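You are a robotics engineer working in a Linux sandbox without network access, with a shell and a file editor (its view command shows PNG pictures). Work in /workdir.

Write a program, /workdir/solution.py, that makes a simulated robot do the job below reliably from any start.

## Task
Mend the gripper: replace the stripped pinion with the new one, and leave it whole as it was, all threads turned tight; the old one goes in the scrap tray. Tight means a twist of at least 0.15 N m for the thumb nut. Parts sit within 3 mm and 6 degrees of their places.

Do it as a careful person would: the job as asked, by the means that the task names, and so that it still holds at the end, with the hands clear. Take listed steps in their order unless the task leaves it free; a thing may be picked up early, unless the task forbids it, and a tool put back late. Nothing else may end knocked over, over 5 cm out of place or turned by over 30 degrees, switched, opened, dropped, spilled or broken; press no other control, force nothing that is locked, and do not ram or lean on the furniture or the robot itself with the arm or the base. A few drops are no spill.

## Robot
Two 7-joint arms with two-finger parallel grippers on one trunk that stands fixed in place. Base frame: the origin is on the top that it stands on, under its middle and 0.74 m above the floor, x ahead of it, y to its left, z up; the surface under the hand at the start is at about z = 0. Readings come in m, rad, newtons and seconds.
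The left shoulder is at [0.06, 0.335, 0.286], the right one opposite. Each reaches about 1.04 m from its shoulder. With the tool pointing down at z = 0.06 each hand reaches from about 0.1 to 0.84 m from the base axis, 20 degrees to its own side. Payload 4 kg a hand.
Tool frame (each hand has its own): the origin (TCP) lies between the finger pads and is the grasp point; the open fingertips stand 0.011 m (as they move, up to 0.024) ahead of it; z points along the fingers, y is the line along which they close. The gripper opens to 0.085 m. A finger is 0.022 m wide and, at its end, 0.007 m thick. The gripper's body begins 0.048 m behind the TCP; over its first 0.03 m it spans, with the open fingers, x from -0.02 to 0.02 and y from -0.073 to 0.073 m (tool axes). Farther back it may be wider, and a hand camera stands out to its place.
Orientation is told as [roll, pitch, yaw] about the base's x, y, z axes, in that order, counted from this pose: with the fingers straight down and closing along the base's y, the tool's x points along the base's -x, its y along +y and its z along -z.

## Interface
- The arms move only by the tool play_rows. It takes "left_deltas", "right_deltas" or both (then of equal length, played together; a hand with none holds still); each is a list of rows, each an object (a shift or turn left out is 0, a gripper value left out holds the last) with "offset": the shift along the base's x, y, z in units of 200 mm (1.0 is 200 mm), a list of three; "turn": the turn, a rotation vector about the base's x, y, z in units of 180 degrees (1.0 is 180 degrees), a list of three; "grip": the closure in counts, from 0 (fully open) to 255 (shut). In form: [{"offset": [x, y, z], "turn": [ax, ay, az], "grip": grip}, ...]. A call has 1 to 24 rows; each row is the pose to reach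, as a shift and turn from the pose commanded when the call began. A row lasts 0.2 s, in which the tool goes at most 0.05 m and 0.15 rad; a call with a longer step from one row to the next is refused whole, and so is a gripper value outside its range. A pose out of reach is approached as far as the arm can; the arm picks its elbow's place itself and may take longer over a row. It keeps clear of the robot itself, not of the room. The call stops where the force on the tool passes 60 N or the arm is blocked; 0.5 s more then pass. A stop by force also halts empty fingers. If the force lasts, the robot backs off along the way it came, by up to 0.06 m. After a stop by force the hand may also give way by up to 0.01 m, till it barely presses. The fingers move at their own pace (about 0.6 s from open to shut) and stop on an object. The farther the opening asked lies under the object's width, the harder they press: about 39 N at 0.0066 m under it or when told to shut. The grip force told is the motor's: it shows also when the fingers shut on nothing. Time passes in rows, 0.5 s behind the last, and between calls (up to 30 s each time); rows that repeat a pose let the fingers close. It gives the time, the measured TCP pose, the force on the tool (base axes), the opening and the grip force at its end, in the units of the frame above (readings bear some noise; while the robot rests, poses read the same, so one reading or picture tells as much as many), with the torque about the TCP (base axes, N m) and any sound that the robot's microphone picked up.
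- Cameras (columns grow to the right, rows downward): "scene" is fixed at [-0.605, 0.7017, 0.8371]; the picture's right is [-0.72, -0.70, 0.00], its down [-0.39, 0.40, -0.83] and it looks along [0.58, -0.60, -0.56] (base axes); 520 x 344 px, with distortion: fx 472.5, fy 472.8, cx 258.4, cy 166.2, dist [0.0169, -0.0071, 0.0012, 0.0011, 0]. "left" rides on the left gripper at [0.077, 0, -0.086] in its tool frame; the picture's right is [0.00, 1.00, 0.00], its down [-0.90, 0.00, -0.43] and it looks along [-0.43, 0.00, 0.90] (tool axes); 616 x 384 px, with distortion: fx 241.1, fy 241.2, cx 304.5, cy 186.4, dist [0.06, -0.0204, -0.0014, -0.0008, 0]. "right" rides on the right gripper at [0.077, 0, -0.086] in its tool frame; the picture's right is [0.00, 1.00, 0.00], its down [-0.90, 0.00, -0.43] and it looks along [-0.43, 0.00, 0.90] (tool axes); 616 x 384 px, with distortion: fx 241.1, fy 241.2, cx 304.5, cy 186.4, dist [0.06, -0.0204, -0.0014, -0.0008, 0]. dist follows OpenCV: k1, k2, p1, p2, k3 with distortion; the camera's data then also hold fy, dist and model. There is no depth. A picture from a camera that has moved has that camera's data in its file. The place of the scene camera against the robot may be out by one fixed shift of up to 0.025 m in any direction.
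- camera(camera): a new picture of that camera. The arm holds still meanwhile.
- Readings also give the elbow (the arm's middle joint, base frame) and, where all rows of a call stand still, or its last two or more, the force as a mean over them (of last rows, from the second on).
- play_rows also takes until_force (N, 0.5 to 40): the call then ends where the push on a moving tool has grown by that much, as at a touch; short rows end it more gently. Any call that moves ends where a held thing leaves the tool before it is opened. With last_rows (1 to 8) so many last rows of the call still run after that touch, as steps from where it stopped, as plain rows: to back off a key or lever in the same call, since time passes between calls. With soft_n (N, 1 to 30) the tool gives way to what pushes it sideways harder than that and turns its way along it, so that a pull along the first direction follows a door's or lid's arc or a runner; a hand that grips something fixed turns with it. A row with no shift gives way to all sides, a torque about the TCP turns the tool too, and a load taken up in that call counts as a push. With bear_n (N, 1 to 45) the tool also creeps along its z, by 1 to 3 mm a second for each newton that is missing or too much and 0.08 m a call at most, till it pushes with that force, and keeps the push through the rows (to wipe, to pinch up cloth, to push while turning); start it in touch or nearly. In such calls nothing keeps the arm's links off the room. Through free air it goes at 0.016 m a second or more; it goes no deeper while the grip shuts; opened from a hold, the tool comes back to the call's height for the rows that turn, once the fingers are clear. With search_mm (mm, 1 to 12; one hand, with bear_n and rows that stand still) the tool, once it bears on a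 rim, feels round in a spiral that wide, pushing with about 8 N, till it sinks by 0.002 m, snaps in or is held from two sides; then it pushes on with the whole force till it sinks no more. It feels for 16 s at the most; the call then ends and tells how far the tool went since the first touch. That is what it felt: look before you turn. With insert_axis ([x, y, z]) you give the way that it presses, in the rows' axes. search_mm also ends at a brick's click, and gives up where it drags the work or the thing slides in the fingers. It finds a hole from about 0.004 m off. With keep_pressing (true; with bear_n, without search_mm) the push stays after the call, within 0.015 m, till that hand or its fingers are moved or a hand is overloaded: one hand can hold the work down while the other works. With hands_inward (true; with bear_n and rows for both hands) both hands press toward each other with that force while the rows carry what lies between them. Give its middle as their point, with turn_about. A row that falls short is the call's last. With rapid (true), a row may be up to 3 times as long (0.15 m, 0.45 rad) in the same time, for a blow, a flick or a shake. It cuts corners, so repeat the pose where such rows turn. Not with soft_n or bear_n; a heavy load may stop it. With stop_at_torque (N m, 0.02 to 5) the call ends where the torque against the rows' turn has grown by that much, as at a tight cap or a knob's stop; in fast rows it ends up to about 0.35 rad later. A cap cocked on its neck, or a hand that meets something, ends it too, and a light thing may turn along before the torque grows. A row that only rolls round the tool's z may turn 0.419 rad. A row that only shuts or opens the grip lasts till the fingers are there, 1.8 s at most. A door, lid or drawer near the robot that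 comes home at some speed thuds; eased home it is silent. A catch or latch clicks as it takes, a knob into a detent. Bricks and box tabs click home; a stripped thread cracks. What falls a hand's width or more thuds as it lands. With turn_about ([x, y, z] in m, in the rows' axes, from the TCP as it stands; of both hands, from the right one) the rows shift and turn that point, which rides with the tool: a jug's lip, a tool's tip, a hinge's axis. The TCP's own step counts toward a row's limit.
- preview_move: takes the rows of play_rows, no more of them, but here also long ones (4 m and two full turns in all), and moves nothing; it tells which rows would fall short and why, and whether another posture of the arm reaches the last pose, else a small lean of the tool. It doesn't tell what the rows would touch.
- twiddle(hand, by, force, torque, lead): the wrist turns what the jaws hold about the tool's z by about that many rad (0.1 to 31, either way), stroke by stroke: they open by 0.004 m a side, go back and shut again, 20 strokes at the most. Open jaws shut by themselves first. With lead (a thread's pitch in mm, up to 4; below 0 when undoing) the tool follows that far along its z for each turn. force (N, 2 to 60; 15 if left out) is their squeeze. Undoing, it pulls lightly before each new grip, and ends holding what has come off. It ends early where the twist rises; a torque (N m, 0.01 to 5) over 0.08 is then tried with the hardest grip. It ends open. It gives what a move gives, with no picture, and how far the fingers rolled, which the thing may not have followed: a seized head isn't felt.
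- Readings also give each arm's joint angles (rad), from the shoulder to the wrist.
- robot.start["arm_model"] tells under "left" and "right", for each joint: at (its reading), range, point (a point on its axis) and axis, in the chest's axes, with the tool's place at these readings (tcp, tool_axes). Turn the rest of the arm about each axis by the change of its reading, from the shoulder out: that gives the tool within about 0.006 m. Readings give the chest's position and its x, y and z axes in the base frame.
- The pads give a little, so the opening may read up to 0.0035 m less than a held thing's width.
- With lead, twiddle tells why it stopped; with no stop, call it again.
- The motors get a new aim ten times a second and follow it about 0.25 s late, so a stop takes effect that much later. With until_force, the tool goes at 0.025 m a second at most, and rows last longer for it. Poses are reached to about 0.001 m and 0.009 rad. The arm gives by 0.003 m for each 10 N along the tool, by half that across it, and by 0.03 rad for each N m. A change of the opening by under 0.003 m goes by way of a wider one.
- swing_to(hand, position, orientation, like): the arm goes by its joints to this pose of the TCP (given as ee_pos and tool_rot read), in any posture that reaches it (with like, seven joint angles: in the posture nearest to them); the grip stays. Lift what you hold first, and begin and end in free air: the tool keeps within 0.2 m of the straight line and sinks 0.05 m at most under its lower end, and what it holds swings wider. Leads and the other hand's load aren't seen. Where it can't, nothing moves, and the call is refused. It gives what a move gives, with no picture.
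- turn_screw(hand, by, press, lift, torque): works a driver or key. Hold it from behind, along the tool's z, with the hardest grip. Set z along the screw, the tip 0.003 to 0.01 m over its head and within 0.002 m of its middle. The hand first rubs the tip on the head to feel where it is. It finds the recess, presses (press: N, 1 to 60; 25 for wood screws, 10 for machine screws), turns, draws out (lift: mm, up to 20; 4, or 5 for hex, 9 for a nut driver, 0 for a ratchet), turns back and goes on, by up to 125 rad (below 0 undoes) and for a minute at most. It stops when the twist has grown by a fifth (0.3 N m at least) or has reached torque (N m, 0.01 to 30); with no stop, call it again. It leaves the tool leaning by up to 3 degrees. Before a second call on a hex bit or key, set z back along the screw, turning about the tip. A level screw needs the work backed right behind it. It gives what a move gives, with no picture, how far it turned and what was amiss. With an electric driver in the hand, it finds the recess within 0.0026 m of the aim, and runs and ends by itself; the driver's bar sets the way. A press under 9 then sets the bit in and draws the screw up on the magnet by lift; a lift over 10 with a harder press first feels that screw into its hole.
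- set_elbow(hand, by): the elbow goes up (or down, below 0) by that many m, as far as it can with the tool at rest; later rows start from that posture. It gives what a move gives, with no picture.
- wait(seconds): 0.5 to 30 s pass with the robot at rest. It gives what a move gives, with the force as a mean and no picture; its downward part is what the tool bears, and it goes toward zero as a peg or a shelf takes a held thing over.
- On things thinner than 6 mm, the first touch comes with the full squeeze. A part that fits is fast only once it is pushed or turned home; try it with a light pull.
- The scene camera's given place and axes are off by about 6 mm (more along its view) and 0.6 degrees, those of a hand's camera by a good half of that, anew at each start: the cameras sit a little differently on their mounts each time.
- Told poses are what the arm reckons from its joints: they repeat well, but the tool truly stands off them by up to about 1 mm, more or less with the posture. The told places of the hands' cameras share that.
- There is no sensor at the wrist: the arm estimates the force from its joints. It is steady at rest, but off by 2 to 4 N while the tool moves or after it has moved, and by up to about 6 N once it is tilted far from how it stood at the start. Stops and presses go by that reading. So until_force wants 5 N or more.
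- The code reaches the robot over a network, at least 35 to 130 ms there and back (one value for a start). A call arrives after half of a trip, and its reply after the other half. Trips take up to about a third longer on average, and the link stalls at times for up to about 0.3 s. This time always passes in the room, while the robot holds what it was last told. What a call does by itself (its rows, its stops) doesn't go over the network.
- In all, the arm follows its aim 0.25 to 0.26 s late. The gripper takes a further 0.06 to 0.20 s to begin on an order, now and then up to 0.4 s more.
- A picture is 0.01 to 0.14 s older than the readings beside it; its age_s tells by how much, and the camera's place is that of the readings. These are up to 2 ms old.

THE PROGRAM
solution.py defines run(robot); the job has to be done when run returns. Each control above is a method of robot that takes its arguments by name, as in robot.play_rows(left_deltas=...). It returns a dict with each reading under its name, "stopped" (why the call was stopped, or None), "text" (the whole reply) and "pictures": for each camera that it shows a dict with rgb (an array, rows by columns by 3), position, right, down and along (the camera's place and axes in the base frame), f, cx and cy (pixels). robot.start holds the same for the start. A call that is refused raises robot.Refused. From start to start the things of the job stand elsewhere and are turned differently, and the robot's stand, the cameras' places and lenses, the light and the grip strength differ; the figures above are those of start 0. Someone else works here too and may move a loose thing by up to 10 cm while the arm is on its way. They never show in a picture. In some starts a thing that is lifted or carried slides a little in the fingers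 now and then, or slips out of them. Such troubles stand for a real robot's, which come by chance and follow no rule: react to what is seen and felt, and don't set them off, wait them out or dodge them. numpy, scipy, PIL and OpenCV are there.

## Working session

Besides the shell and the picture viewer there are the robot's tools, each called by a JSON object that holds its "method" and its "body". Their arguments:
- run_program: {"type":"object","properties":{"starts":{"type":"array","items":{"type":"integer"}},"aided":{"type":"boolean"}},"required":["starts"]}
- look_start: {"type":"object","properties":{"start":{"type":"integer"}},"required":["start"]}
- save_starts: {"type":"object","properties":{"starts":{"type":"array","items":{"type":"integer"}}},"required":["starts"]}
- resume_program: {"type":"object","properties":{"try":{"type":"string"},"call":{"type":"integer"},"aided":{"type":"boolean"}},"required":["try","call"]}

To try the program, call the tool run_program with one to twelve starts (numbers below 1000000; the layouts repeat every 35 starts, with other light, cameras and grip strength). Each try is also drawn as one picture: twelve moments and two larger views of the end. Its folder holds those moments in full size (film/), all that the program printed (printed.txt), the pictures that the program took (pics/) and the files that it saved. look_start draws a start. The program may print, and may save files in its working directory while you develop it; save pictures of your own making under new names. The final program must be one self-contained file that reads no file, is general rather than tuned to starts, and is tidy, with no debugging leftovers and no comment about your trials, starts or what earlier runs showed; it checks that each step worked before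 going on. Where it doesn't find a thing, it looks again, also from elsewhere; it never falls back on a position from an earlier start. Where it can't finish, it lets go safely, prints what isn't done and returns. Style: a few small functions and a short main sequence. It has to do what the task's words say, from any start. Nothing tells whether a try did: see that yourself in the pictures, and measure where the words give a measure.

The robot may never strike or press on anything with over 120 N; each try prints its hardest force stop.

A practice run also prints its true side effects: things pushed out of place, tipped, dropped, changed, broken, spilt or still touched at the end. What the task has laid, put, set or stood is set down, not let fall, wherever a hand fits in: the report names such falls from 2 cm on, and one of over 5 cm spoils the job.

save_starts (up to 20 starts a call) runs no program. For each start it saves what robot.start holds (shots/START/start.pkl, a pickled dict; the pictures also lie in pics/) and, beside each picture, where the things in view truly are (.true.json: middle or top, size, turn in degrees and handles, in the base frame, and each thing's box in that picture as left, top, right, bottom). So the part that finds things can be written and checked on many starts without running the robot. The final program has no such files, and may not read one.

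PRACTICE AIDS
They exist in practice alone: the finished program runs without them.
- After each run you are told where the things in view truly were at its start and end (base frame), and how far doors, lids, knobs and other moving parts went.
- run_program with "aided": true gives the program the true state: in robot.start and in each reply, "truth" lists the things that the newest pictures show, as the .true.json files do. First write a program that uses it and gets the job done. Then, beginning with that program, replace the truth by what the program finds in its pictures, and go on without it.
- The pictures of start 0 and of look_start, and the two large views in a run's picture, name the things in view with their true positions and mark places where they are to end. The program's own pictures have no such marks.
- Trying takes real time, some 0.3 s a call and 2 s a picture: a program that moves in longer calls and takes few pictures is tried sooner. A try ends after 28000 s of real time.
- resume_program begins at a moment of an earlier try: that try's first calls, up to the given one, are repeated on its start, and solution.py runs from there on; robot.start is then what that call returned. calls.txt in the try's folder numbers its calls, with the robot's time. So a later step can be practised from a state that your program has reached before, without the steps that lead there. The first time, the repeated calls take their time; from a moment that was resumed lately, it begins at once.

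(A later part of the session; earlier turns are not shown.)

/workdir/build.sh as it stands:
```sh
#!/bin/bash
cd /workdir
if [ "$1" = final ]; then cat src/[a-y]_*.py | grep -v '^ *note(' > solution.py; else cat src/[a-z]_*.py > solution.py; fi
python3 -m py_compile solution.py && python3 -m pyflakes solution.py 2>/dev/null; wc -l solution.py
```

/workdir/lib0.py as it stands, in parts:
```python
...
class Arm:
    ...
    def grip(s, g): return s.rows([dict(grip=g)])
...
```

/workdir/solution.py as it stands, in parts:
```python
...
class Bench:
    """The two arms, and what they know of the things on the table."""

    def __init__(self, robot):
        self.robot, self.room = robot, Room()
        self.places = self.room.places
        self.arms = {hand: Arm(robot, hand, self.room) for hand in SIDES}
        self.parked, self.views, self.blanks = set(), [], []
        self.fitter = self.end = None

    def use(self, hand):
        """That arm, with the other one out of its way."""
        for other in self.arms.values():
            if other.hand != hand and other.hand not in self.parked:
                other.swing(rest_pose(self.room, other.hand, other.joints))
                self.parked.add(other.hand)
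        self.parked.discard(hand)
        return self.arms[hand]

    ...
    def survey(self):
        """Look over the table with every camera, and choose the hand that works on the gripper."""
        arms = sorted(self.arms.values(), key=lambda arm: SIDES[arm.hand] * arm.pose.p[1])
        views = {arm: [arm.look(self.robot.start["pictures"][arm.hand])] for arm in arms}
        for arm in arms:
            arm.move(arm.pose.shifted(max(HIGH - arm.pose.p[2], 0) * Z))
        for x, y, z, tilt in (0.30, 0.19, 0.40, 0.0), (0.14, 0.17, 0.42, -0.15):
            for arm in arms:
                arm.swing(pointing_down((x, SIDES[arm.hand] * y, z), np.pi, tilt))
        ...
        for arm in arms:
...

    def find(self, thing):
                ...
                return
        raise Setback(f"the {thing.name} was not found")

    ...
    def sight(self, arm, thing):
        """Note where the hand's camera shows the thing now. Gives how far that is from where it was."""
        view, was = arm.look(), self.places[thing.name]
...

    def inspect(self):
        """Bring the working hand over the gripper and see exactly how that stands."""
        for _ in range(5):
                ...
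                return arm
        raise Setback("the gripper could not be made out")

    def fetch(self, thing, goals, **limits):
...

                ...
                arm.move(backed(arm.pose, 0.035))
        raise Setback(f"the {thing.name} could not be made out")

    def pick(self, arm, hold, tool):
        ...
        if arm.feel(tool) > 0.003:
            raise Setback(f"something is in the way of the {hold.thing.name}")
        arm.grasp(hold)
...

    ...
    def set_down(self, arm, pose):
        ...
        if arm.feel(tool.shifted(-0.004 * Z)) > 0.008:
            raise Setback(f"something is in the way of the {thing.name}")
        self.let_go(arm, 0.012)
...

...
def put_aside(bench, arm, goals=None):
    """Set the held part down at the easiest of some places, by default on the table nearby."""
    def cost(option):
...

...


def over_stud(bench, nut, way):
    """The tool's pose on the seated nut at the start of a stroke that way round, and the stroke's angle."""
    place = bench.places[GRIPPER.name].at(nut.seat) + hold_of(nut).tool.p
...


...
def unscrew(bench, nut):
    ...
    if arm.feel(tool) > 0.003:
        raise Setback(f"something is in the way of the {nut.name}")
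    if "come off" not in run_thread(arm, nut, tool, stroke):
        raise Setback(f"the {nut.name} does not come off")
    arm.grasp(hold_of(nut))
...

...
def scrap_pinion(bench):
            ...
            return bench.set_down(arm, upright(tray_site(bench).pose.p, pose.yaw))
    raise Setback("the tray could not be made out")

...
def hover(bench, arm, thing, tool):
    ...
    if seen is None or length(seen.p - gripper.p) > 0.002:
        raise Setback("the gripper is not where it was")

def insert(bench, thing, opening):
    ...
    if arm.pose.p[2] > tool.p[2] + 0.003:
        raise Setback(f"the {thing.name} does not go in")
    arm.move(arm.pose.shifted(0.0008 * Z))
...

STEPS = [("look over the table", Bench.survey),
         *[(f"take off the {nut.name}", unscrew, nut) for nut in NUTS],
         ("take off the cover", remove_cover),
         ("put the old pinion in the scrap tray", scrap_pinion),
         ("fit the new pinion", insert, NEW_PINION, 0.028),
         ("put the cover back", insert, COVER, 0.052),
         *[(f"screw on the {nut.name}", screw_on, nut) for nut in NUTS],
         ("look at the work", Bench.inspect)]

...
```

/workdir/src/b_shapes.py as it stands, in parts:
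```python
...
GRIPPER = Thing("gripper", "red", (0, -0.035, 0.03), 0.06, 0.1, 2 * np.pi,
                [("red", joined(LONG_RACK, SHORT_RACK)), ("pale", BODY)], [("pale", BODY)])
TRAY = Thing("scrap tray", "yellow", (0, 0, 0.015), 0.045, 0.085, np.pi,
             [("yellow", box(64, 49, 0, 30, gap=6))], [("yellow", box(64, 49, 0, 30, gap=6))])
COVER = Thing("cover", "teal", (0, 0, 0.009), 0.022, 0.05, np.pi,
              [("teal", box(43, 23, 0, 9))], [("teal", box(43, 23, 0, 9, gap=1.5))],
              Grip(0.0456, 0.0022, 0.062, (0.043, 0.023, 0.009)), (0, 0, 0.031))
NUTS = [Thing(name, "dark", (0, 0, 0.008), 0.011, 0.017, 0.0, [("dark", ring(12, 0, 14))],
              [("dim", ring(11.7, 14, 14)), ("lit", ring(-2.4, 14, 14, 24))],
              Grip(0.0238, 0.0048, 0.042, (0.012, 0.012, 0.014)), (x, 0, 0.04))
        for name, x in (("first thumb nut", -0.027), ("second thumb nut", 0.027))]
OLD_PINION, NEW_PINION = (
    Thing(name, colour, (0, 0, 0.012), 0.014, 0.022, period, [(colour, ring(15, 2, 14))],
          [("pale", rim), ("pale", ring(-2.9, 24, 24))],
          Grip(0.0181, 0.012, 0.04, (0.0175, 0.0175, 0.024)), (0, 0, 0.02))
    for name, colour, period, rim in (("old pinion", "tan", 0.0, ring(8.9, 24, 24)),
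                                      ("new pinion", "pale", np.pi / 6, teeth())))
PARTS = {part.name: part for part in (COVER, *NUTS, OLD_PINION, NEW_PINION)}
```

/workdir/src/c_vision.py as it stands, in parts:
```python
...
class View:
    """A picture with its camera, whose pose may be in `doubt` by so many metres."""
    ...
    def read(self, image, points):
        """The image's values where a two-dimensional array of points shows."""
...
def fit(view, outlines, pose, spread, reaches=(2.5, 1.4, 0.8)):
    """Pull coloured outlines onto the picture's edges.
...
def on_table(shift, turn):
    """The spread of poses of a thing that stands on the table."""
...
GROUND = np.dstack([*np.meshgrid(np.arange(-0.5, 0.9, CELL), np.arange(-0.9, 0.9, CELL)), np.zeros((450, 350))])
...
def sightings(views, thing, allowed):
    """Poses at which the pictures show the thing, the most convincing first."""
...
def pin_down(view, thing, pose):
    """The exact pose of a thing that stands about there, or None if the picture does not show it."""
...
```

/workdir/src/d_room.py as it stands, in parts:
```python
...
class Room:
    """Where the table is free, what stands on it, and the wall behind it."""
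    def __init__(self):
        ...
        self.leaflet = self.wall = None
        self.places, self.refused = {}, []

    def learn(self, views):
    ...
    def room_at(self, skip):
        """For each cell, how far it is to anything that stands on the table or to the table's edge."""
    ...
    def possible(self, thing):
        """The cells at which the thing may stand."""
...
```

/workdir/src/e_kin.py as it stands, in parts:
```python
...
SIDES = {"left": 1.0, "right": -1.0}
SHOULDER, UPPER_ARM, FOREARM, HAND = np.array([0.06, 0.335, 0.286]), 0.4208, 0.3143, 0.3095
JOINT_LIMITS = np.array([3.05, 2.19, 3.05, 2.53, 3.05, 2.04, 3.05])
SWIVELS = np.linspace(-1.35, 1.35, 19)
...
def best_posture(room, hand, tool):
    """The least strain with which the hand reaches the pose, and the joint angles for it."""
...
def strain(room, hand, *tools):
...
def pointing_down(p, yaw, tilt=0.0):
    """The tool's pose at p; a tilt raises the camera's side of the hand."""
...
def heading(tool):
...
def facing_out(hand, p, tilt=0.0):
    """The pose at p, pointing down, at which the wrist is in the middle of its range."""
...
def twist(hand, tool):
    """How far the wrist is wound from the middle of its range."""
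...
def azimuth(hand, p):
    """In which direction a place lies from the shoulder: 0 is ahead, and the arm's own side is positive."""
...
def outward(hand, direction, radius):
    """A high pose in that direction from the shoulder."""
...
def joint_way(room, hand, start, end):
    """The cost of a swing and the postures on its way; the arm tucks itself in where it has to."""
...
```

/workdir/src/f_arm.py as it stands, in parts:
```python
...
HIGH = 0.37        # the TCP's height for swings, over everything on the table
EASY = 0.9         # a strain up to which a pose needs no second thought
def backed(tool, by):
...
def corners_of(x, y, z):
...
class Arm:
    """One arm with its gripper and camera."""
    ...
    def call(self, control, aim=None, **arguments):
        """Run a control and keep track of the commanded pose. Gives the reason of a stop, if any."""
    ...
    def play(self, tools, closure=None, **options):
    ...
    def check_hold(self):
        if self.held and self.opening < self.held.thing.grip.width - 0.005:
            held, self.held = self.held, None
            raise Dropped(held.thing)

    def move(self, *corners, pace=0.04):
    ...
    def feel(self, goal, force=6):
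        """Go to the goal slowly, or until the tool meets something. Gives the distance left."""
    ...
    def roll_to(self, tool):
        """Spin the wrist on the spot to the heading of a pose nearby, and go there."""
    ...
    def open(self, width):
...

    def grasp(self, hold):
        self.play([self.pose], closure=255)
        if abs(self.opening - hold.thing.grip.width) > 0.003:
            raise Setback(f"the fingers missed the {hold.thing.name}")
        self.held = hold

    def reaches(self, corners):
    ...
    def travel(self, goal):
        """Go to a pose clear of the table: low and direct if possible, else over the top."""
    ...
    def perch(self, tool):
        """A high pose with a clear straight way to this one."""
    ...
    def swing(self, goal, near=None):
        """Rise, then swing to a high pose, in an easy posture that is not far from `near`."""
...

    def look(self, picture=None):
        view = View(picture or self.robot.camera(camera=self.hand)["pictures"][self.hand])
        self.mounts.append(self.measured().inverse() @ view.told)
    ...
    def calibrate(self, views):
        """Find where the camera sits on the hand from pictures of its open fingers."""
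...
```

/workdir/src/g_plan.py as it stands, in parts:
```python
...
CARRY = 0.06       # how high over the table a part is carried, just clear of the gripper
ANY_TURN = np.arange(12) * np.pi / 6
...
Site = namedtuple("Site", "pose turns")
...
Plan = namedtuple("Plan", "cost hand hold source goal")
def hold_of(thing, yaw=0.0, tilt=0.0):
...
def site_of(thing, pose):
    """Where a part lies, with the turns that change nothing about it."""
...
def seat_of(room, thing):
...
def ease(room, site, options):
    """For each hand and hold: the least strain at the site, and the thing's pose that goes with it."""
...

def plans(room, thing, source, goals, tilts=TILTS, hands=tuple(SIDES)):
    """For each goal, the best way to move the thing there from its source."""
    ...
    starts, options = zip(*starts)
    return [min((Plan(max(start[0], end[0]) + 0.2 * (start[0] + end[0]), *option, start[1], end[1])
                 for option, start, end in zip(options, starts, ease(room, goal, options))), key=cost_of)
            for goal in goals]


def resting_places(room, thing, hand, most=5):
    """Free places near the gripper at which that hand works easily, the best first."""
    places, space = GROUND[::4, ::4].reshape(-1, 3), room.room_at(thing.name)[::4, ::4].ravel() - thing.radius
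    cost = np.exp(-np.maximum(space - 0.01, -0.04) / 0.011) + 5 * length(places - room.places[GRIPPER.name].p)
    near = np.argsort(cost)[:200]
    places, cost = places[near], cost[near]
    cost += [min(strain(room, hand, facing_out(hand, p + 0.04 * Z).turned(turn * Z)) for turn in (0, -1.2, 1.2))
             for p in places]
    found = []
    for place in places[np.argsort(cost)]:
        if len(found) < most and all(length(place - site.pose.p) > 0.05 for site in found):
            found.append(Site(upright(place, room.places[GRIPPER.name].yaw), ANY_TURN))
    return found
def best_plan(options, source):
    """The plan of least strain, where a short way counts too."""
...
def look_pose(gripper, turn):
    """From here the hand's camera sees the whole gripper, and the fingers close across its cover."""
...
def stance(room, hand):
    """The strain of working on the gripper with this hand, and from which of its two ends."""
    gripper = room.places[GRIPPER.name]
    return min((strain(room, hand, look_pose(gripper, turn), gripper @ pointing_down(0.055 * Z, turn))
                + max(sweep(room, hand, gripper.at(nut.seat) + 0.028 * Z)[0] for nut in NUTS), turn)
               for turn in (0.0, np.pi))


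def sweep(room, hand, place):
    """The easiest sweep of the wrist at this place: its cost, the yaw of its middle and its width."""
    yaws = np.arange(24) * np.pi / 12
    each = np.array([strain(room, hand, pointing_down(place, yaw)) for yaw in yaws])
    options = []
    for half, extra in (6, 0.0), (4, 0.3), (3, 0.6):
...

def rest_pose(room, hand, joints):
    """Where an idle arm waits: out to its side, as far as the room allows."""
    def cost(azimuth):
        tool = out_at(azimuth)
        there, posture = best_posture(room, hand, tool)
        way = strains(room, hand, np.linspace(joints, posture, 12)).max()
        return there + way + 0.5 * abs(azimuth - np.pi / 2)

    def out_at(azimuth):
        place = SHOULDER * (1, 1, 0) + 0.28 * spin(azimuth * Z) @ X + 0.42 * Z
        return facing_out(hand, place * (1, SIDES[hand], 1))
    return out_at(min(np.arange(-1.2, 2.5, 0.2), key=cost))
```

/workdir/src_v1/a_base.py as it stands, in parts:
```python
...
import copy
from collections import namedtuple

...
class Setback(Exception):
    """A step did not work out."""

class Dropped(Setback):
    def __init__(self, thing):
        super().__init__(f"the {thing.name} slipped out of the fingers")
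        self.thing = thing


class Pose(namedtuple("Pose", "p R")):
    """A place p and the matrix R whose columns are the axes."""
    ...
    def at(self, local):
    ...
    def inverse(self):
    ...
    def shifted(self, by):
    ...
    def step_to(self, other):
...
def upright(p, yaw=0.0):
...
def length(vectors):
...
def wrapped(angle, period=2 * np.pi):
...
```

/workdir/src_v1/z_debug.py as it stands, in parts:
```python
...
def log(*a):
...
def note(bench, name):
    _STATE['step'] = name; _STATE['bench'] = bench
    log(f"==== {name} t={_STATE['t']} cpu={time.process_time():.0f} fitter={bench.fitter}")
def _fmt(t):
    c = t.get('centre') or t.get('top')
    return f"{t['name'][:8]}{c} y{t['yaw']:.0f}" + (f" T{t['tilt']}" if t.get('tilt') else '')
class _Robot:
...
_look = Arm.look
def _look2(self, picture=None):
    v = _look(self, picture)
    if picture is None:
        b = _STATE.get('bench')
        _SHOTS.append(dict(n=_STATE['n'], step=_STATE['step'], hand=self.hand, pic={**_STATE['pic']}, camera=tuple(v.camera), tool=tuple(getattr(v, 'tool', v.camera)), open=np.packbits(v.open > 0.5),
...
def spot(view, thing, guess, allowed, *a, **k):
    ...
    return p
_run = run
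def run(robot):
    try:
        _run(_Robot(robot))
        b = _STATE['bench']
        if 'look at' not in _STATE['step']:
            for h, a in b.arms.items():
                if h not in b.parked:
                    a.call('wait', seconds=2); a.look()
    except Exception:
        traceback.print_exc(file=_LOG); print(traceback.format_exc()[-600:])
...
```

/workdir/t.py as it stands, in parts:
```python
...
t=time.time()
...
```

```bash
cd /workdir && python3 - <<'E'
def sub(path, old, new):
    s=open(path).read()
    assert s.count(old)==1,(path,old,s.count(old))
    open(path,'w').write(s.replace(old,new))
sub('src/a_base.py','''class Dropped(Setback):
    def __init__(self, thing):
        super().__init__(f"the {thing.name} slipped out of the fingers")
        self.thing = thing


''','')
sub('src/d_room.py','self.places, self.refused = {}, []','self.places, self.astray, self.refused = {}, {}, []')
sub('src/f_arm.py','''            held, self.held = self.held, None
            raise Dropped(held.thing)
''','''            name, self.held = self.held.thing.name, None
            self.room.astray[name] = self.pose.p * (1, 1, 0)
            raise Setback(f"the {name} slipped out of the fingers")
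''')
sub('src/f_arm.py','''    def grasp(self, hold):
        self.play([self.pose], closure=255)
        if abs(self.opening - hold.thing.grip.width) > 0.003:
            raise Setback(f"the fingers missed the {hold.thing.name}")
        self.held = hold
''','''    def shut_on(self, thing):
        self.play([self.pose], closure=255)
        if abs(self.opening - thing.grip.width) > 0.003:
            raise Setback(f"the fingers missed the {thing.name}")

    def grasp(self, hold):
        self.shut_on(hold.thing)
        self.held = hold
''')
sub('src/g_plan.py','''def plans(room, thing''','''def reach_strain(room, hand, place):
    return min(strain(room, hand, facing_out(hand, place).turned(turn * Z)) for turn in (0, -1.2, 1.2))


def detour(room, hand, start, end):
    """What it costs if a part cannot be carried low and straight between two places."""
    way = np.linspace(start, end, 9)[1:-1] * (1, 1, 0) + (CARRY + 0.03) * Z
    return 0.7 * any(reach_strain(room, hand, place) > 2 * EASY for place in way)


def plans(room, thing''')
sub('src/g_plan.py','''    return [min((Plan(max(start[0], end[0]) + 0.2 * (start[0] + end[0]), *option, start[1], end[1])
                 for option, start, end in zip(options, starts, ease(room, goal, options))), key=cost_of)
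            for goal in goals]
''','''
    def best(goal):
        extra = {hand: detour(room, hand, source.pose.p, goal.pose.p) for hand in hands}
        return min((Plan(max(start[0], end[0]) + 0.2 * (start[0] + end[0]) + extra[hand], hand, hold, start[1], end[1])
                    for (hand, hold), start, end in zip(options, starts, ease(room, goal, options))), key=cost_of)
    return [best(goal) for goal in goals]
''')
sub('src/g_plan.py','''    places, space = GROUND[::4, ::4].reshape(-1, 3), room.room_at(thing.name)[::4, ::4].ravel() - thing.radius
    cost = np.exp(-np.maximum(space - 0.01, -0.04) / 0.011) + 5 * length(places - room.places[GRIPPER.name].p)
    near = np.argsort(cost)[:200]
    places, cost = places[near], cost[near]
    cost += [min(strain(room, hand, facing_out(hand, p + 0.04 * Z).turned(turn * Z)) for turn in (0, -1.2, 1.2))
             for p in places]
''','''    gripper = room.places[GRIPPER.name]
    places, space = GROUND[::4, ::4].reshape(-1, 3), room.room_at(thing.name)[::4, ::4].ravel() - thing.radius
    cost = np.exp(-np.maximum(space - 0.01, -0.04) / 0.011) + 5 * length(places - gripper.p)
    near = np.argsort(cost)[:200]
    places, cost = places[near], cost[near]
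    cost += [reach_strain(room, hand, place + 0.04 * Z) for place in places]
    cost += azimuth(hand, places.T) < azimuth(hand, MAST)
''')
sub('src/g_plan.py','upright(place, room.places[GRIPPER.name].yaw)','upright(place, gripper.yaw)')
sub('src/e_kin.py','JOINT_LIMITS =','MAST = np.zeros(3)\nJOINT_LIMITS =')
sub('src/g_plan.py','''    each = np.array([strain(room, hand, pointing_down(place, yaw)) for yaw in yaws])
''','''    tools = [pointing_down(place, yaw) for yaw in yaws]
    each = np.array([strain(room, hand, tool) + 3 * max(abs(twist(hand, tool)) - 2.1, 0) for tool in tools])
''')
s=open('src/g_plan.py').read()
s=s[:s.index('def rest_pose')]+'''def rest_pose(room, hand, joints):
    """Where an idle arm waits: out to its side, as far as the room allows."""
    def cost(direction):
        there, posture = best_posture(room, hand, outward(hand, direction, 0.28))
        return there + joint_way(room, hand, joints, posture)[0] + 0.5 * abs(direction - np.pi / 2)
    return outward(hand, min(np.arange(-1.2, 2.5, 0.2), key=cost), 0.28)


def viewpoint(room, hand, place):
    """The strain of an easy pose near a place in the air, and that pose."""
    return min(((strain(room, hand, tool) + 4 * length(tool.p - place), tool)
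                for shift in corners_of(*[(0, -0.07, 0.07)] * 2, [0]) for turn in (0, -1.2, 1.2)
                for tool in [facing_out(hand, place + shift).turned(turn * Z)]), key=cost_of)


'''
open('src/g_plan.py','w').write(s)
E
cat > src/h_bench.py <<'E'
# ------------------------------------------------------------------ finding and moving things

class Bench:
    """The two arms, and what they know of the things on the table."""

    def __init__(self, robot):
        self.robot, self.room = robot, Room()
        self.places = self.room.places
        self.arms = {hand: Arm(robot, hand, self.room) for hand in SIDES}
        self.fitted = {part.name for part in (*NUTS, COVER, OLD_PINION)}
        self.parked, self.blanks = set(), []
        self.fitter = self.end = None

    def use(self, hand):
        """That arm, with the other one out of its way."""
        for other in self.arms.values():
            if other.hand != hand and other.hand not in self.parked:
                other.swing(rest_pose(self.room, other.hand, other.joints))
                self.parked.add(other.hand)
        self.parked.discard(hand)
        return self.arms[hand]

    def scene(self):
        return View(self.robot.camera(camera="scene")["pictures"]["scene"], doubt=0.01)

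    def survey(self):
        """Look over the table with every camera, and choose the hand that works on the gripper."""
        arms = sorted(self.arms.values(), key=lambda arm: SIDES[arm.hand] * arm.pose.p[1])
        views = {arm: [arm.look()] for arm in arms}
        fixed = [self.scene()]
        for arm in arms:
            arm.move(arm.pose.shifted(max(HIGH - arm.pose.p[2], 0) * Z))
        for x, y, z, tilt in (0.30, 0.19, 0.40, 0.0), (0.14, 0.17, 0.42, -0.15):
            for arm in arms:
                arm.swing(pointing_down((x, SIDES[arm.hand] * y, z), np.pi, tilt))
                views[arm].append(arm.look())
        for arm in arms:
            arm.calibrate(views[arm])
        self.parked.clear()
        views = sum(views.values(), fixed + [self.scene()])
        for thing in GRIPPER, TRAY, NEW_PINION:
            self.find(thing, chain([views], self.look_round()))
            self.room.learn(views)
        _, self.end, self.fitter = min((*stance(self.room, hand), hand) for hand in SIDES)

    def look_round(self):
        """Ever new pictures, from all round."""
        for direction in -0.9, -1.7, 0.0, -2.5, 0.9:
            for hand in SIDES:
                if strain(self.room, hand, outward(hand, direction, 0.22)) < 2 * EASY:
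                    self.use(hand).swing(outward(hand, direction, 0.22))
                    yield [self.arms[hand].look(), self.scene()]

    def look_over(self, place):
        """Pictures from over a place, a near one and a wide one."""
        for height in 0.2, 0.33:
            options = {hand: viewpoint(self.room, hand, place + height * Z) for hand in SIDES}
            arm = self.use(min(options, key=lambda hand: options[hand][0] + (hand in self.parked)))
            arm.travel(options[arm.hand][1])
            yield [arm.look()]

    def find(self, thing, looks, cells=True):
        """Take the thing to be where the first of these sets of pictures that shows it does."""
        for name, place in self.blanks:
            cells = cells & ((name != thing.name) | (length(GROUND - place) > 0.03))
        for views in looks:
            self.room.learn(views)
            for pose in sightings(views, thing, cells & self.room.possible(thing)):
                self.places[thing.name] = pose
                return
        raise Setback(f"the {thing.name} was not found")

    def search(self, thing, place):
        """Look for a thing that has left its place, nearby at first."""
        try:
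            self.find(thing, self.look_over(place), length(GROUND - place) < 0.2)
        except Setback:
            self.find(thing, self.look_round())

    def sight(self, arm, thing):
        """Note where the hand's camera shows the thing now. Gives how far that is from where it was."""
        view, was = arm.look(), self.places[thing.name]
        pose = spot(view, thing, was, self.room.possible(thing))
        if pose is None:
            if arm.held:
                raise Setback(f"the {thing.name} is not where it was")
            self.search(thing, was.p)
            if length(self.places[thing.name].p - was.p) < 0.01:
                self.blanks.append((thing.name, was.p))
            return np.inf
        self.places[thing.name] = pose
        self.room.learn([view])
        return length(pose.p - was.p)

    def inspect(self):
        """Bring the working hand over the gripper and see exactly how that stands."""
        for _ in range(5):
            arm = self.use(self.fitter)
            arm.travel(look_pose(self.places[GRIPPER.name], self.end))
            if self.sight(arm, GRIPPER) < 0.012:
                return arm
        raise Setback("the gripper could not be made out")

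    def hover(self, arm, tool, height):
        """Go over a pose on the gripper and make sure that this still stands where it was seen."""
        arm.travel(tool.shifted(height * Z))
        view, was = arm.look(), self.places[GRIPPER.name]
        pose = pin_down(view, GRIPPER, was)
        if pose is None or length(pose.p - was.p) > 0.0045 or abs(wrapped(pose.yaw - was.yaw)) > 0.04:
            raise Setback("the gripper is not where it was")
        return view

    def approach(self, thing, goals, **limits):
        """Bring a hand close to a part on the table, in a way that suits one of the goals."""
        for _ in range(6):
            pose = self.places[thing.name]
            plan = best_plan(plans(self.room, thing, site_of(thing, pose), goals, **limits), pose)
            arm, turn = self.use(plan.hand), pose.inverse() @ plan.source

            def tool():
                return self.places[thing.name] @ turn @ plan.hold.tool
            arm.open(thing.grip.opening)
            arm.travel(backed(tool(), 0.08))
            if self.sight(arm, thing) < 0.025:
                arm.move(backed(tool(), 0.045))
                if self.sight(arm, thing) < 0.005:
                    return arm, plan, tool()
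                self.withdraw(arm)
        raise Setback(f"the {thing.name} could not be made out")

    def fetch(self, thing, goals, **limits):
        """Pick a part up from the table. Gives the arm that holds it and the pose to put it in."""
        arm, plan, tool = self.approach(thing, goals, **limits)
        self.pick(arm, plan.hold, tool)
        return arm, plan.goal

    def pick(self, arm, hold, tool):
        arm.move(backed(tool, 0.03))
        if arm.feel(tool) > 0.003:
            raise Setback(f"something is in the way of the {hold.thing.name}")
        arm.grasp(hold)
        self.lift(arm)

    def lift(self, arm):
        self.places.pop(arm.held.thing.name, None)
        self.fitted.discard(arm.held.thing.name)
        height = (arm.pose @ arm.held.tool.inverse()).p[2]
        arm.move(arm.pose.shifted(max(CARRY - height, 0) * Z), pace=0.006 if height > 0.01 else 0.02)

    def set_down(self, arm, pose):
        thing, tool = arm.held.thing, pose @ arm.held.tool
        arm.travel(tool.shifted((CARRY - pose.p[2]) * Z))
        arm.move(tool.shifted(0.03 * Z))
        if arm.feel(tool.shifted(-0.005 * Z)) > 0.013:
            self.room.free &= length(GROUND - pose.p) > thing.radius
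            raise Setback(f"something is in the way of the {thing.name}")
        self.places[thing.name] = pose
        self.let_go(arm, thing.grip.width + 0.012)

    def put_aside(self, arm, goals=None):
        """Set the held part down at the easiest of some places, by default on the table nearby."""
        def cost(option):
            step = arm.pose.step_to(option[1] @ arm.held.tool)
            return option[0] + 4 * length(step[:3]) + 0.05 * length(step[3:])

        goals = goals or resting_places(self.room, arm.held.thing, arm.hand)
        self.set_down(arm, min((ease(self.room, goal, [(arm.hand, arm.held)])[0] for goal in goals), key=cost)[1])

    def let_go(self, arm, opening):
        arm.open(opening)
        self.withdraw(arm)

    def withdraw(self, arm):
        if arm.pose.p[2] < 0.1:
            arm.move(backed(arm.pose, min(0.11 - arm.pose.p[2], 0.06)), pace=0.02)

    def tidy(self):
        """After a setback: empty the hands, take them off the work, and find what has gone astray."""
        self.blanks.clear()
        for arm in self.arms.values():
            if arm.held:
                self.lift(arm)
                self.put_aside(arm)
            elif arm.pose.p[2] < 0.1:
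                self.let_go(arm, arm.opening + 0.008)
        for name, place in list(self.room.astray.items()):
            self.search(PARTS[name], place)
            arm, _, _ = self.approach(PARTS[name], [site_of(PARTS[name], self.places[name])])
            del self.room.astray[name]
            self.withdraw(arm)


E
cat > src/i_job.py <<'E'
# ------------------------------------------------------------------ the thumb nuts

PITCH, THREAD = 0.001, 0.006
NUT_OPENING = 0.036


def over_stud(bench, nut, way):
    """The tool's pose on the seated nut at the start of a stroke that way round, and the stroke's angle."""
    place = bench.places[GRIPPER.name].at(nut.seat) + hold_of(nut).tool.p
    _, middle, width = sweep(bench.room, bench.fitter, place)
    return pointing_down(place, middle + way * width / 2), way * width


def straddle(bench, nut, way):
    """Put the open fingers round a nut on its stud."""
    arm = bench.inspect()
    tool, stroke = over_stud(bench, nut, way)
    arm.open(NUT_OPENING)
    bench.hover(arm, tool, 0.03)
    if arm.feel(tool) > 0.003:
        raise Setback(f"something is in the way of the {nut.name}")
    return arm, tool, stroke


def wrench(arm, nut, tool, angle, **limit):
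    """One stroke that bears down on the nut, so that the gripper does not turn along. Gives how far it went."""
    arm.shut_on(nut)
    start = arm.pose
    arm.play([start] * 3 + [start.turned(-turn * Z) for turn in np.linspace(0, angle, 22)[1:]], bear_n=12, **limit)
    turned = abs(wrapped(heading(arm.pose) - heading(start)))
    arm.open(NUT_OPENING)
    arm.roll_to(tool)
    return turned


def run_thread(bench, arm, nut, tool, stroke, depth, **squeeze):
    """Spin a loose nut along so much of its thread. Gives what stopped it earlier, if anything."""
    height, rise = arm.pose.p[2] - tool.p[2], -PITCH * stroke / (2 * np.pi)
    for _ in range(int(depth / abs(rise))):
        stop = arm.call("twiddle", hand=arm.hand, by=stroke, lead=1000 * PITCH * np.sign(stroke), **squeeze)
        if arm.opening < nut.grip.width - 0.005:
            bench.fitted.discard(nut.name)
            bench.room.astray[nut.name] = tool.p * (1, 1, 0)
            raise Setback(f"the {nut.name} has left its stud")
        if stop:
            return stop
        height = max(height + rise, 0)
        arm.roll_to(tool.shifted(height * Z))
    return ""


def unscrew(bench, nut):
    if nut.name in bench.fitted:
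        arm, tool, stroke = straddle(bench, nut, -1)
        wrench(arm, nut, tool, -1.2)
        if "come off" not in run_thread(bench, arm, nut, tool, stroke, 1.6 * THREAD, force=18):
            raise Setback(f"the {nut.name} does not come off")
        arm.grasp(hold_of(nut))
        bench.lift(arm)
        bench.put_aside(arm)


def sits_right(view, hold):
    """Whether the picture shows the held part where the fingers took it."""
    pose, view.open[:] = view.tool @ hold.tool.inverse(), 1
    seen, share = fit(view, hold.thing.fine, pose, on_table(0.005, 0))
    note(None, f"in hand {((seen.p - pose.p) @ view.tool.R * 1000).round(1)} {share:.2f}")
    return length(seen.p - pose.p) < 0.002


def screw_on(bench, nut):
    if nut.name not in bench.fitted:
        arm, _ = bring(bench, nut)
        tool, stroke = over_stud(bench, nut, 1)
        if not sits_right(bench.hover(arm, tool, CARRY - nut.seat[2]), arm.held):
            raise Setback(f"the {nut.name} has slid in the fingers")
        if arm.feel(tool.shifted((THREAD - 0.003) * Z), force=5) > 0.006:
            raise Setback(f"the {nut.name} does not go on its stud")
        arm.held = None
        bench.fitted.add(nut.name)
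        run_thread(bench, arm, nut, tool, stroke, 0.9 * THREAD, force=8, torque=0.05)
        bench.withdraw(arm)


def tighten(bench, nut):
    """Turn the nut until it resists, then harder, and try that it is tight."""
    screw_on(bench, nut)
    arm, tool, _ = straddle(bench, nut, 1)
    for _ in range(14):
        if wrench(arm, nut, tool, 1.1, stop_at_torque=0.2) < 1.0:
            wrench(arm, nut, tool, 0.7, stop_at_torque=0.33)
            if wrench(arm, nut, tool, 0.7, stop_at_torque=0.2) < 0.35:
                return bench.withdraw(arm)
    raise Setback(f"the {nut.name} does not get tight")


# ------------------------------------------------------------------ the cover and the pinions

def lift_out(bench, thing, opening):
    arm = bench.inspect()
    hold = hold_of(thing, bench.end)
    tool = seat_of(bench.room, thing).pose @ hold.tool
    arm.open(opening)
    bench.hover(arm, tool, 0.04)
    bench.pick(arm, hold, tool)
    return arm


def remove_cover(bench):
    if COVER.name in bench.fitted:
        bench.put_aside(lift_out(bench, COVER, 0.052))


def tray_site(room):
    return Site(upright(room.places[TRAY.name].p + 0.004 * Z), ANY_TURN)


def take_old_pinion(bench):
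    """Get the old pinion into a hand that reaches the tray, by way of the table if need be."""
    room, tray = bench.room, tray_site(bench.room)
    if OLD_PINION.name in bench.fitted:
        arm = lift_out(bench, OLD_PINION, 0.028)
        direct = ease(room, tray, [(arm.hand, arm.held)])[0][0] + detour(room, arm.hand, arm.pose.p, tray.pose.p)
        if direct < EASY:
            return arm
        onward = {plans(room, OLD_PINION, site, [tray])[0].cost: site
                  for site in resting_places(room, OLD_PINION, arm.hand, 8)}
        if direct < min(onward):
            return arm
        bench.put_aside(arm, [site for cost, site in onward.items() if cost < min(onward) + 0.3])
    return bench.fetch(OLD_PINION, [tray])[0]


def scrap_pinion(bench):
    arm = take_old_pinion(bench)
    for _ in range(4):
        pose = ease(bench.room, tray_site(bench.room), [(arm.hand, arm.held)])[0][1]
        arm.travel((pose @ arm.held.tool).shifted(CARRY * Z))
        if bench.sight(arm, TRAY) < 0.02:
            bench.set_down(arm, upright(tray_site(bench.room).pose.p, pose.yaw))
            arm.look()
            return
    raise Setback("the tray could not be made out")


def bring(bench, thing):
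    """Take a part in the working hand, by way of a place in its reach if need be."""
    bench.inspect()
    room, limits = bench.room, dict(tilts=[0.0], hands=[bench.fitter])
    for _ in range(2):
        source = site_of(thing, bench.places[thing.name])
        direct = plans(room, thing, source, [seat_of(room, thing)], **limits)[0].cost
        if direct > 1.4 * EASY:
            stages = resting_places(room, thing, bench.fitter)
            if min(plans(room, thing, source, stages), key=cost_of).cost < direct - 0.3:
                bench.set_down(*bench.fetch(thing, stages))
    return bench.fetch(thing, [seat_of(room, thing)], **limits)


def insert(bench, thing, opening):
    """Lower a part onto its seat, and wriggle it home if it does not drop in."""
    if thing.name in bench.fitted:
        return
    arm, seat = bring(bench, thing)
    tool = seat @ arm.held.tool
    bench.hover(arm, tool, CARRY - thing.seat[2])
    arm.move(tool.shifted(0.022 * Z))
    if arm.feel(tool.shifted(-0.003 * Z)) > 0.006:
        arm.play([arm.pose] * 4, bear_n=8)
    for angle in (0.1, 0.2) if thing is NEW_PINION else ():
        if arm.pose.p[2] > tool.p[2] + 0.003:
            arm.play([arm.pose.turned(angle * k * Z) for k in (0.5, 1, 0.5, 0, -0.5, -1, -0.5, 0)], bear_n=6)
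    if arm.pose.p[2] > tool.p[2] + 0.003:
        arm.play([arm.pose] * 3, bear_n=8, search_mm=3)
    if arm.pose.p[2] > tool.p[2] + 0.003:
        raise Setback(f"the {thing.name} does not go in")
    arm.move(arm.pose.shifted(0.0008 * Z))
    bench.fitted.add(thing.name)
    bench.let_go(arm, opening)


def finish(bench):
    arm = bench.inspect()
    arm.move(arm.perch(arm.pose))


# ------------------------------------------------------------------ the job

STEPS = [("look over the table", Bench.survey),
         *[(f"take off the {nut.name}", unscrew, nut) for nut in NUTS],
         ("take off the cover", remove_cover),
         ("put the old pinion in the scrap tray", scrap_pinion),
         ("fit the new pinion", insert, NEW_PINION, 0.028),
         ("put the cover back", insert, COVER, 0.052),
         *[(f"screw the {nut.name} tight", tighten, nut) for nut in NUTS],
         ("look at the work", finish)]


def attempt(bench, step, *arguments, tries=5):
    """Do a step, and after a setback tidy up and begin it again. Tells whether it was done."""
    for count in range(tries):
        try:
            if count:
                bench.tidy()
            step(bench, *arguments)
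            return True
        except Setback as setback:
            print("Setback:", setback)
            note(bench, f"SETBACK {setback}")
    return False


def run(robot):
    bench = Bench(robot)
    for index, (name, step, *arguments) in enumerate(STEPS):
        note(bench, name)
        if not attempt(bench, step, *arguments):
            bench.room.astray.clear()
            attempt(bench, Bench.tidy, tries=2)
            print("Not done:", "; ".join(name for name, *_ in STEPS[index:]))
            return
    print("The gripper is mended.")
E
sed -i 's/^from collections import namedtuple/from collections import namedtuple\nfrom itertools import chain/' src/a_base.py
python3 - <<'E'
def sub(path, old, new):
    s=open(path).read()
    assert s.count(old)==1,(path,old,s.count(old))
    open(path,'w').write(s.replace(old,new))
sub('/workdir/src/f_arm.py','''    def look(self, picture=None):
        view = View(picture or self.robot.camera(camera=self.hand)["pictures"][self.hand])''','''    def look(self):
        view = View(self.robot.camera(camera=self.hand)["pictures"][self.hand])''')
z='/workdir/src/z_debug.py'
sub(z,'''    _STATE['step'] = name; _STATE['bench'] = bench
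''','''    if bench is None: return log('    ', name)
    _STATE['step'] = name; _STATE['bench'] = bench
''')
sub(z,"y{t['yaw']:.0f}","y{t.get('yaw') or 0:.0f}")
sub(z,'''def _look2(self, picture=None):
    v = _look(self, picture)
    if picture is None:
''','''def _look2(self):
    v = _look(self)
    if True:
''')
sub(z,'''        b = _STATE['bench']
        if 'look at' not in _STATE['step']:
            for h, a in b.arms.items():
                if h not in b.parked:
                    a.call('wait', seconds=2); a.look()
''','')
sub(z,"_run = run\n","""_wrench = wrench
def wrench(arm, *a, **k):
    r = _wrench(arm, *a, **k)
    log('     wrench', a[2], k, 'turned', round(r, 2))
    if a[2] > 0: arm.robot.camera(camera=arm.hand)
    return r
_run = run
""")
E
cat t.py | head -0; ./build.sh; grep -n THINGS pre.py src/*.py
```

```text
1463 solution.py
```

```bash
cd /workdir && python3 - <<'E'
def sub(path, old, new):
    s=open(path).read()
    assert s.count(old)==1,(path,old,s.count(old))
    open(path,'w').write(s.replace(old,new))
h='src/h_bench.py'
sub(h,'''        for name, place in self.blanks:
            cells = cells & ((name != thing.name) | (length(GROUND - place) > 0.03))
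        for views in looks:
            self.room.learn(views)
            for pose in sightings(views, thing, cells & self.room.possible(thing)):
''','''        misses = sum(length(GROUND - place) < 0.03 for name, place in self.blanks if name == thing.name)
        for views in looks:
            self.room.learn(views)
            for pose in sightings(views, thing, cells & (misses < 2) & self.room.possible(thing)):
''')
sub(h,'''            if arm.held:
                raise Setback(f"the {thing.name} is not where it was")
            self.search(thing, was.p)
            if length(self.places[thing.name].p - was.p) < 0.01:
                self.blanks.append((thing.name, was.p))
            return np.inf
''','''            self.blanks.append((thing.name, was.p))
            self.search(thing, was.p)
            return np.inf
''')
sub('src/i_job.py','''        arm.travel((pose @ arm.held.tool).shifted(CARRY * Z))
''','''        bench.use(arm.hand).travel((pose @ arm.held.tool).shifted(CARRY * Z))
''')
E
./build.sh
```

```text
1459 solution.py
```

{"method": "run_program", "body": {"starts": [2,4,7,12,17,20,23,30], "aided": true}}

```text
start 2: the program ran to its end; ended at 1232 s after 542 calls; force stops 0; side effects: none; picture: runs/023_start2/film.png
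truly, at the start (base frame, m): gripper body middle [0.279, 0.457, 0.025], turned -179.0 degrees; short rack finger middle [0.259, 0.518, 0.025], turned -179.0 degrees; long rack finger middle [0.298, 0.499, 0.025], turned -179.0 degrees; new pinion middle [0.267, 0.247, 0.012], turned -9.0 degrees; window cover middle [0.279, 0.464, 0.036], turned -179.0 degrees; thumb nut middle [0.306, 0.464, 0.047], turned -179.0 degrees; thumb nut middle [0.252, 0.463, 0.047], turned -179.0 degrees; stripped pinion middle [0.279, 0.464, 0.032], turned -179.0 degrees; scrap tray top [0.601, 0.442, 0.004], turned -103.0 degrees; leaflet middle [0.459, 0.094, 0.133], turned -144.0 degrees; scrap tray middle [0.601, 0.442, 0.015], turned -103.0 degrees
truly, at the end (base frame, m): gripper body middle [0.28, 0.476, 0.025], turned -155.0 degrees; short rack finger middle [0.237, 0.523, 0.025], turned -155.0 degrees; long rack finger middle [0.279, 0.522, 0.025], turned -155.0 degrees; new pinion middle [0.277, 0.482, 0.032], turned 53.0 degrees; window cover middle [0.277, 0.482, 0.035], turned -155.0 degrees; thumb nut middle [0.302, 0.493, 0.047], turned -53.0 degrees; thumb nut middle [0.253, 0.471, 0.047], turned -61.0 degrees; stripped pinion middle [0.603, 0.442, 0.016], turned -149.0 degrees; scrap tray top [0.601, 0.442, 0.004], turned -103.0 degrees; hex key set middle [0.186, -0.314, 0.014], turned 70.0 degrees
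Setback: the first thumb nut has slid in the fingers
Setback: the first thumb nut has slid in the fingers
Setback: the fingers missed the second thumb nut
The gripper is mended.
t 1232.0 cpu 34

start 4: the program ran to its end; ended at 1005 s after 413 calls; force stops 0; side effects: none; picture: runs/023_start4/film.png
truly, at the start (base frame, m): gripper body middle [0.169, -0.055, 0.025], turned -16.0 degrees; short rack finger middle [0.171, -0.119, 0.025], turned -16.0 degrees; long rack finger middle [0.139, -0.09, 0.025], turned -16.0 degrees; new pinion middle [0.064, -0.229, 0.012], turned 130.0 degrees; window cover middle [0.167, -0.061, 0.036], turned -16.0 degrees; thumb nut middle [0.141, -0.054, 0.047], turned -16.0 degrees; thumb nut middle [0.193, -0.069, 0.047], turned -16.0 degrees; stripped pinion middle [0.167, -0.061, 0.032], turned -16.0 degrees; scrap tray top [0.286, 0.169, 0.004], turned -100.0 degrees; leaflet middle [0.398, -0.213, 0.133], turned -88.0 degrees; scrap tray middle [0.286, 0.169, 0.015], turned -100.0 degrees; hex key set middle [0.504, -0.64, 0.014], turned 115.0 degrees; calculator middle [0.484, 0.45, 0.01], turned -98.0 degrees
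truly, at the end (base frame, m): gripper body middle [0.17, -0.052, 0.025], turned -14.0 degrees; short rack finger middle [0.174, -0.116, 0.025], turned -13.0 degrees; long rack finger middle [0.141, -0.088, 0.025], turned -14.0 degrees; new pinion middle [0.168, -0.059, 0.032], turned 164.0 degrees; window cover middle [0.168, -0.059, 0.036], turned -13.0 degrees; thumb nut middle [0.142, -0.052, 0.053], turned -30.0 degrees; thumb nut middle [0.195, -0.065, 0.048], turned 61.0 degrees; stripped pinion middle [0.284, 0.17, 0.016], turned -31.0 degrees; scrap tray top [0.286, 0.169, 0.004], turned -100.0 degrees; leaflet middle [0.398, -0.213, 0.133], turned -88.0 degrees; scrap tray middle [0.286, 0.169, 0.015], turned -100.0 degrees
The gripper is mended.
t 1004.5 cpu 26

start 7: the program ran to its end; ended at 571 s after 209 calls; force stops 0; side effects: none; picture: runs/023_start7/film.png
truly, at the start (base frame, m): gripper body middle [0.163, 0.151, 0.025], turned 76.0 degrees; short rack finger middle [0.227, 0.155, 0.025], turned 76.0 degrees; long rack finger middle [0.198, 0.122, 0.025], turned 76.0 degrees; window cover middle [0.169, 0.149, 0.036], turned 76.0 degrees; thumb nut middle [0.163, 0.123, 0.047], turned 76.0 degrees; thumb nut middle [0.176, 0.176, 0.047], turned 76.0 degrees; stripped pinion middle [0.169, 0.149, 0.032], turned 76.0 degrees; scrap tray top [0.243, -0.083, 0.004], turned 61.0 degrees; scrap tray middle [0.243, -0.083, 0.015], turned 61.0 degrees
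truly, at the end (base frame, m): gripper body middle [0.145, 0.16, 0.025], turned 76.0 degrees; short rack finger middle [0.208, 0.167, 0.025], turned 75.0 degrees; long rack finger middle [0.18, 0.13, 0.025], turned 77.0 degrees; new pinion middle [0.174, 0.506, 0.012], turned 147.0 degrees; window cover middle [0.151, 0.159, 0.036], turned 77.0 degrees; thumb nut middle [0.268, 0.044, 0.007], turned -25.0 degrees; thumb nut middle [0.157, 0.185, 0.047], turned 151.0 degrees; stripped pinion middle [0.151, 0.158, 0.032], turned 88.0 degrees; scrap tray top [0.243, -0.083, 0.004], turned 61.0 degrees
Setback: the second thumb nut has left its stud
Setback: swing_to was refused: it found no way there; nothing moved
Setback: swing_to was refused: it found no way there; nothing moved
Setback: swing_to was refused: it found no way there; nothing moved
Setback: swing_to was refused: it found no way there; nothing moved
Not done: take off the second thumb nut; take off the cover; put the old pinion in the scrap tray; fit the new pinion; put the cover back; screw the first thumb nut tight; screw the second thumb nut tight; look at the work
t 571.2 cpu 25

start 12: the program ran to its end; ended at 1197 s after 471 calls; force stops 0; side effects: none; picture: runs/023_start12/film.png
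truly, at the start (base frame, m): gripper body middle [0.189, -0.079, 0.025], turned 147.0 degrees; short rack finger middle [0.205, -0.017, 0.025], turned 147.0 degrees; long rack finger middle [0.227, -0.054, 0.025], turned 147.0 degrees; new pinion middle [-0.094, 0.016, 0.012], turned -53.0 degrees; window cover middle [0.192, -0.073, 0.036], turned 147.0 degrees; thumb nut middle [0.215, -0.088, 0.047], turned 147.0 degrees; thumb nut middle [0.169, -0.059, 0.047], turned 147.0 degrees; scrap tray top [0.177, -0.387, 0.004], turned 87.0 degrees; scrap tray middle [0.177, -0.387, 0.015], turned 87.0 degrees
truly, at the end (base frame, m): gripper body middle [0.198, -0.077, 0.025], turned 146.0 degrees; short rack finger middle [0.216, -0.016, 0.025], turned 147.0 degrees; long rack finger middle [0.235, -0.053, 0.025], turned 146.0 degrees; new pinion middle [0.201, -0.072, 0.032], turned -163.0 degrees; window cover middle [0.201, -0.072, 0.035], turned 145.0 degrees; thumb nut middle [0.224, -0.087, 0.047], turned -96.0 degrees; thumb nut middle [0.179, -0.056, 0.047], turned -102.0 degrees; stripped pinion middle [0.177, -0.389, 0.016], turned 30.0 degrees; scrap tray top [0.177, -0.388, 0.004], turned 87.0 degrees
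Setback: the gripper is not where it was
The gripper is mended.
t 1197.4 cpu 32

start 17: the program ran to its end; ended at 335 s after 190 calls; force stops 0; side effects: none; picture: runs/023_start17/film.png
truly, at the start (base frame, m): gripper body middle [0.226, 0.167, 0.025], turned 86.0 degrees; short rack finger middle [0.288, 0.182, 0.025], turned 86.0 degrees; long rack finger middle [0.266, 0.145, 0.025], turned 86.0 degrees; new pinion middle [0.046, 0.246, 0.012], turned 136.0 degrees; window cover middle [0.233, 0.166, 0.036], turned 86.0 degrees; thumb nut middle [0.231, 0.139, 0.047], turned 86.0 degrees; thumb nut middle [0.234, 0.193, 0.047], turned 86.0 degrees; stripped pinion middle [0.233, 0.166, 0.032], turned 86.0 degrees; scrap tray top [0.136, -0.158, 0.004], turned 110.0 degrees; scrap tray middle [0.136, -0.158, 0.015], turned 110.0 degrees
truly, at the end (base frame, m): gripper body middle [0.247, 0.162, 0.025], turned 90.0 degrees; short rack finger middle [0.308, 0.182, 0.025], turned 90.0 degrees; long rack finger middle [0.289, 0.143, 0.025], turned 90.0 degrees; new pinion middle [0.046, 0.246, 0.012], turned 136.0 degrees; window cover middle [0.254, 0.162, 0.036], turned 90.0 degrees; thumb nut middle [0.254, 0.135, 0.047], turned 142.0 degrees; thumb nut middle [0.254, 0.189, 0.047], turned 90.0 degrees; stripped pinion middle [0.254, 0.162, 0.032], turned 93.0 degrees; scrap tray top [0.136, -0.158, 0.004], turned 110.0 degrees; scrap tray middle [0.136, -0.158, 0.015], turned 110.0 degrees; leaflet middle [-0.179, 0.029, 0.133], turned 93.0 degrees
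Setback: the first thumb nut has left its stud
Setback: the first thumb nut could not be made out
Setback: swing_to was refused: it found no way there; nothing moved
Setback: swing_to was refused: it found no way there; nothing moved
Setback: swing_to was refused: it found no way there; nothing moved
Not done: take off the first thumb nut; take off the second thumb nut; take off the cover; put the old pinion in the scrap tray; fit the new pinion; put the cover back; screw the first thumb nut tight; screw the second thumb nut tight; look at the work
t 335.3 cpu 26

start 20: the program ran to its end; ended at 1467 s after 533 calls; force stops 0; side effects: none; picture: runs/023_start20/film.png
truly, at the start (base frame, m): gripper body middle [0.133, -0.156, 0.025], turned -54.0 degrees; short rack finger middle [0.095, -0.207, 0.025], turned -54.0 degrees; long rack finger middle [0.088, -0.164, 0.025], turned -54.0 degrees; new pinion middle [-0.022, -0.137, 0.012], turned 78.0 degrees; window cover middle [0.128, -0.16, 0.036], turned -54.0 degrees; thumb nut middle [0.112, -0.138, 0.047], turned -54.0 degrees; thumb nut middle [0.144, -0.181, 0.047], turned -54.0 degrees; scrap tray top [0.018, 0.148, 0.004], turned -103.0 degrees; leaflet middle [0.341, -0.185, 0.133], turned -88.0 degrees; hex key set middle [0.454, -0.69, 0.014], turned 115.0 degrees
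truly, at the end (base frame, m): gripper body middle [0.133, -0.148, 0.025], turned -56.0 degrees; short rack finger middle [0.093, -0.197, 0.025], turned -57.0 degrees; long rack finger middle [0.088, -0.155, 0.025], turned -56.0 degrees; new pinion middle [0.127, -0.152, 0.032], turned -179.0 degrees; window cover middle [0.128, -0.152, 0.036], turned -56.0 degrees; thumb nut middle [0.112, -0.13, 0.047], turned 58.0 degrees; thumb nut middle [0.142, -0.175, 0.048], turned -62.0 degrees; stripped pinion middle [0.017, 0.148, 0.016], turned -60.0 degrees; scrap tray top [0.018, 0.148, 0.004], turned -103.0 degrees; leaflet middle [0.341, -0.185, 0.133], turned -88.0 degrees
Setback: the second thumb nut has slid in the fingers
Setback: the second thumb nut has slid in the fingers
The gripper is mended.
t 1466.9 cpu 32

start 23: the program ran to its end; ended at 1230 s after 484 calls; force stops 0; side effects: none; picture: runs/023_start23/film.png
truly, at the start (base frame, m): gripper body middle [0.242, -0.175, 0.025], turned 89.0 degrees; short rack finger middle [0.303, -0.157, 0.025], turned 89.0 degrees; long rack finger middle [0.283, -0.196, 0.025], turned 89.0 degrees; new pinion middle [0.171, -0.317, 0.012], turned 51.0 degrees; window cover middle [0.249, -0.175, 0.036], turned 89.0 degrees; thumb nut middle [0.248, -0.202, 0.047], turned 89.0 degrees; thumb nut middle [0.249, -0.148, 0.047], turned 89.0 degrees; stripped pinion middle [0.249, -0.175, 0.032], turned 89.0 degrees; scrap tray top [0.323, -0.42, 0.004], turned 112.0 degrees; scrap tray middle [0.323, -0.42, 0.015], turned 112.0 degrees
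truly, at the end (base frame, m): gripper body middle [0.244, -0.169, 0.025], turned 84.0 degrees; short rack finger middle [0.306, -0.155, 0.025], turned 84.0 degrees; long rack finger middle [0.283, -0.192, 0.025], turned 84.0 degrees; new pinion middle [0.25, -0.17, 0.032], turned 54.0 degrees; window cover middle [0.251, -0.17, 0.035], turned 84.0 degrees; thumb nut middle [0.247, -0.196, 0.047], turned 118.0 degrees; thumb nut middle [0.253, -0.143, 0.047], turned 73.0 degrees; stripped pinion middle [0.322, -0.418, 0.016], turned 20.0 degrees; scrap tray top [0.323, -0.42, 0.004], turned 112.0 degrees
The gripper is mended.
t 1230.0 cpu 29

start 30: the program ran to its end; ended at 845 s after 471 calls; force stops 0; side effects: none; picture: runs/023_start30/film.png
truly, at the start (base frame, m): gripper body middle [0.046, 0.155, 0.025], turned 107.0 degrees; short rack finger middle [0.099, 0.191, 0.025], turned 107.0 degrees; long rack finger middle [0.091, 0.148, 0.025], turned 107.0 degrees; window cover middle [0.052, 0.157, 0.036], turned 107.0 degrees; thumb nut middle [0.06, 0.131, 0.047], turned 107.0 degrees; thumb nut middle [0.044, 0.183, 0.047], turned 107.0 degrees; stripped pinion middle [0.052, 0.157, 0.032], turned 107.0 degrees; scrap tray top [0.018, -0.143, 0.004], turned 111.0 degrees
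truly, at the end (base frame, m): gripper body middle [0.048, 0.178, 0.025], turned 99.0 degrees; short rack finger middle [0.104, 0.206, 0.025], turned 98.0 degrees; long rack finger middle [0.091, 0.164, 0.025], turned 99.0 degrees; new pinion middle [-0.091, 0.082, 0.012], turned -5.0 degrees; window cover middle [0.054, 0.179, 0.036], turned 99.0 degrees; thumb nut middle [0.058, 0.152, 0.048], turned -67.0 degrees; thumb nut middle [0.05, 0.205, 0.047], turned 99.0 degrees; stripped pinion middle [0.054, 0.178, 0.032], turned 103.0 degrees; scrap tray top [0.018, -0.143, 0.004], turned 111.0 degrees; scrap tray middle [0.018, -0.143, 0.015], turned 111.0 degrees
Setback: the first thumb nut has left its stud
Setback: swing_to was refused: it found no way there; nothing moved
Setback: the first thumb nut could not be made out
Setback: the first thumb nut could not be made out
Setback: swing_to was refused: it found no way there; nothing moved
Not done: take off the first thumb nut; take off the second thumb nut; take off the cover; put the old pinion in the scrap tray; fit the new pinion; put the cover back; screw the first thumb nut tight; screw the second thumb nut tight; look at the work
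t 845.3 cpu 50
```

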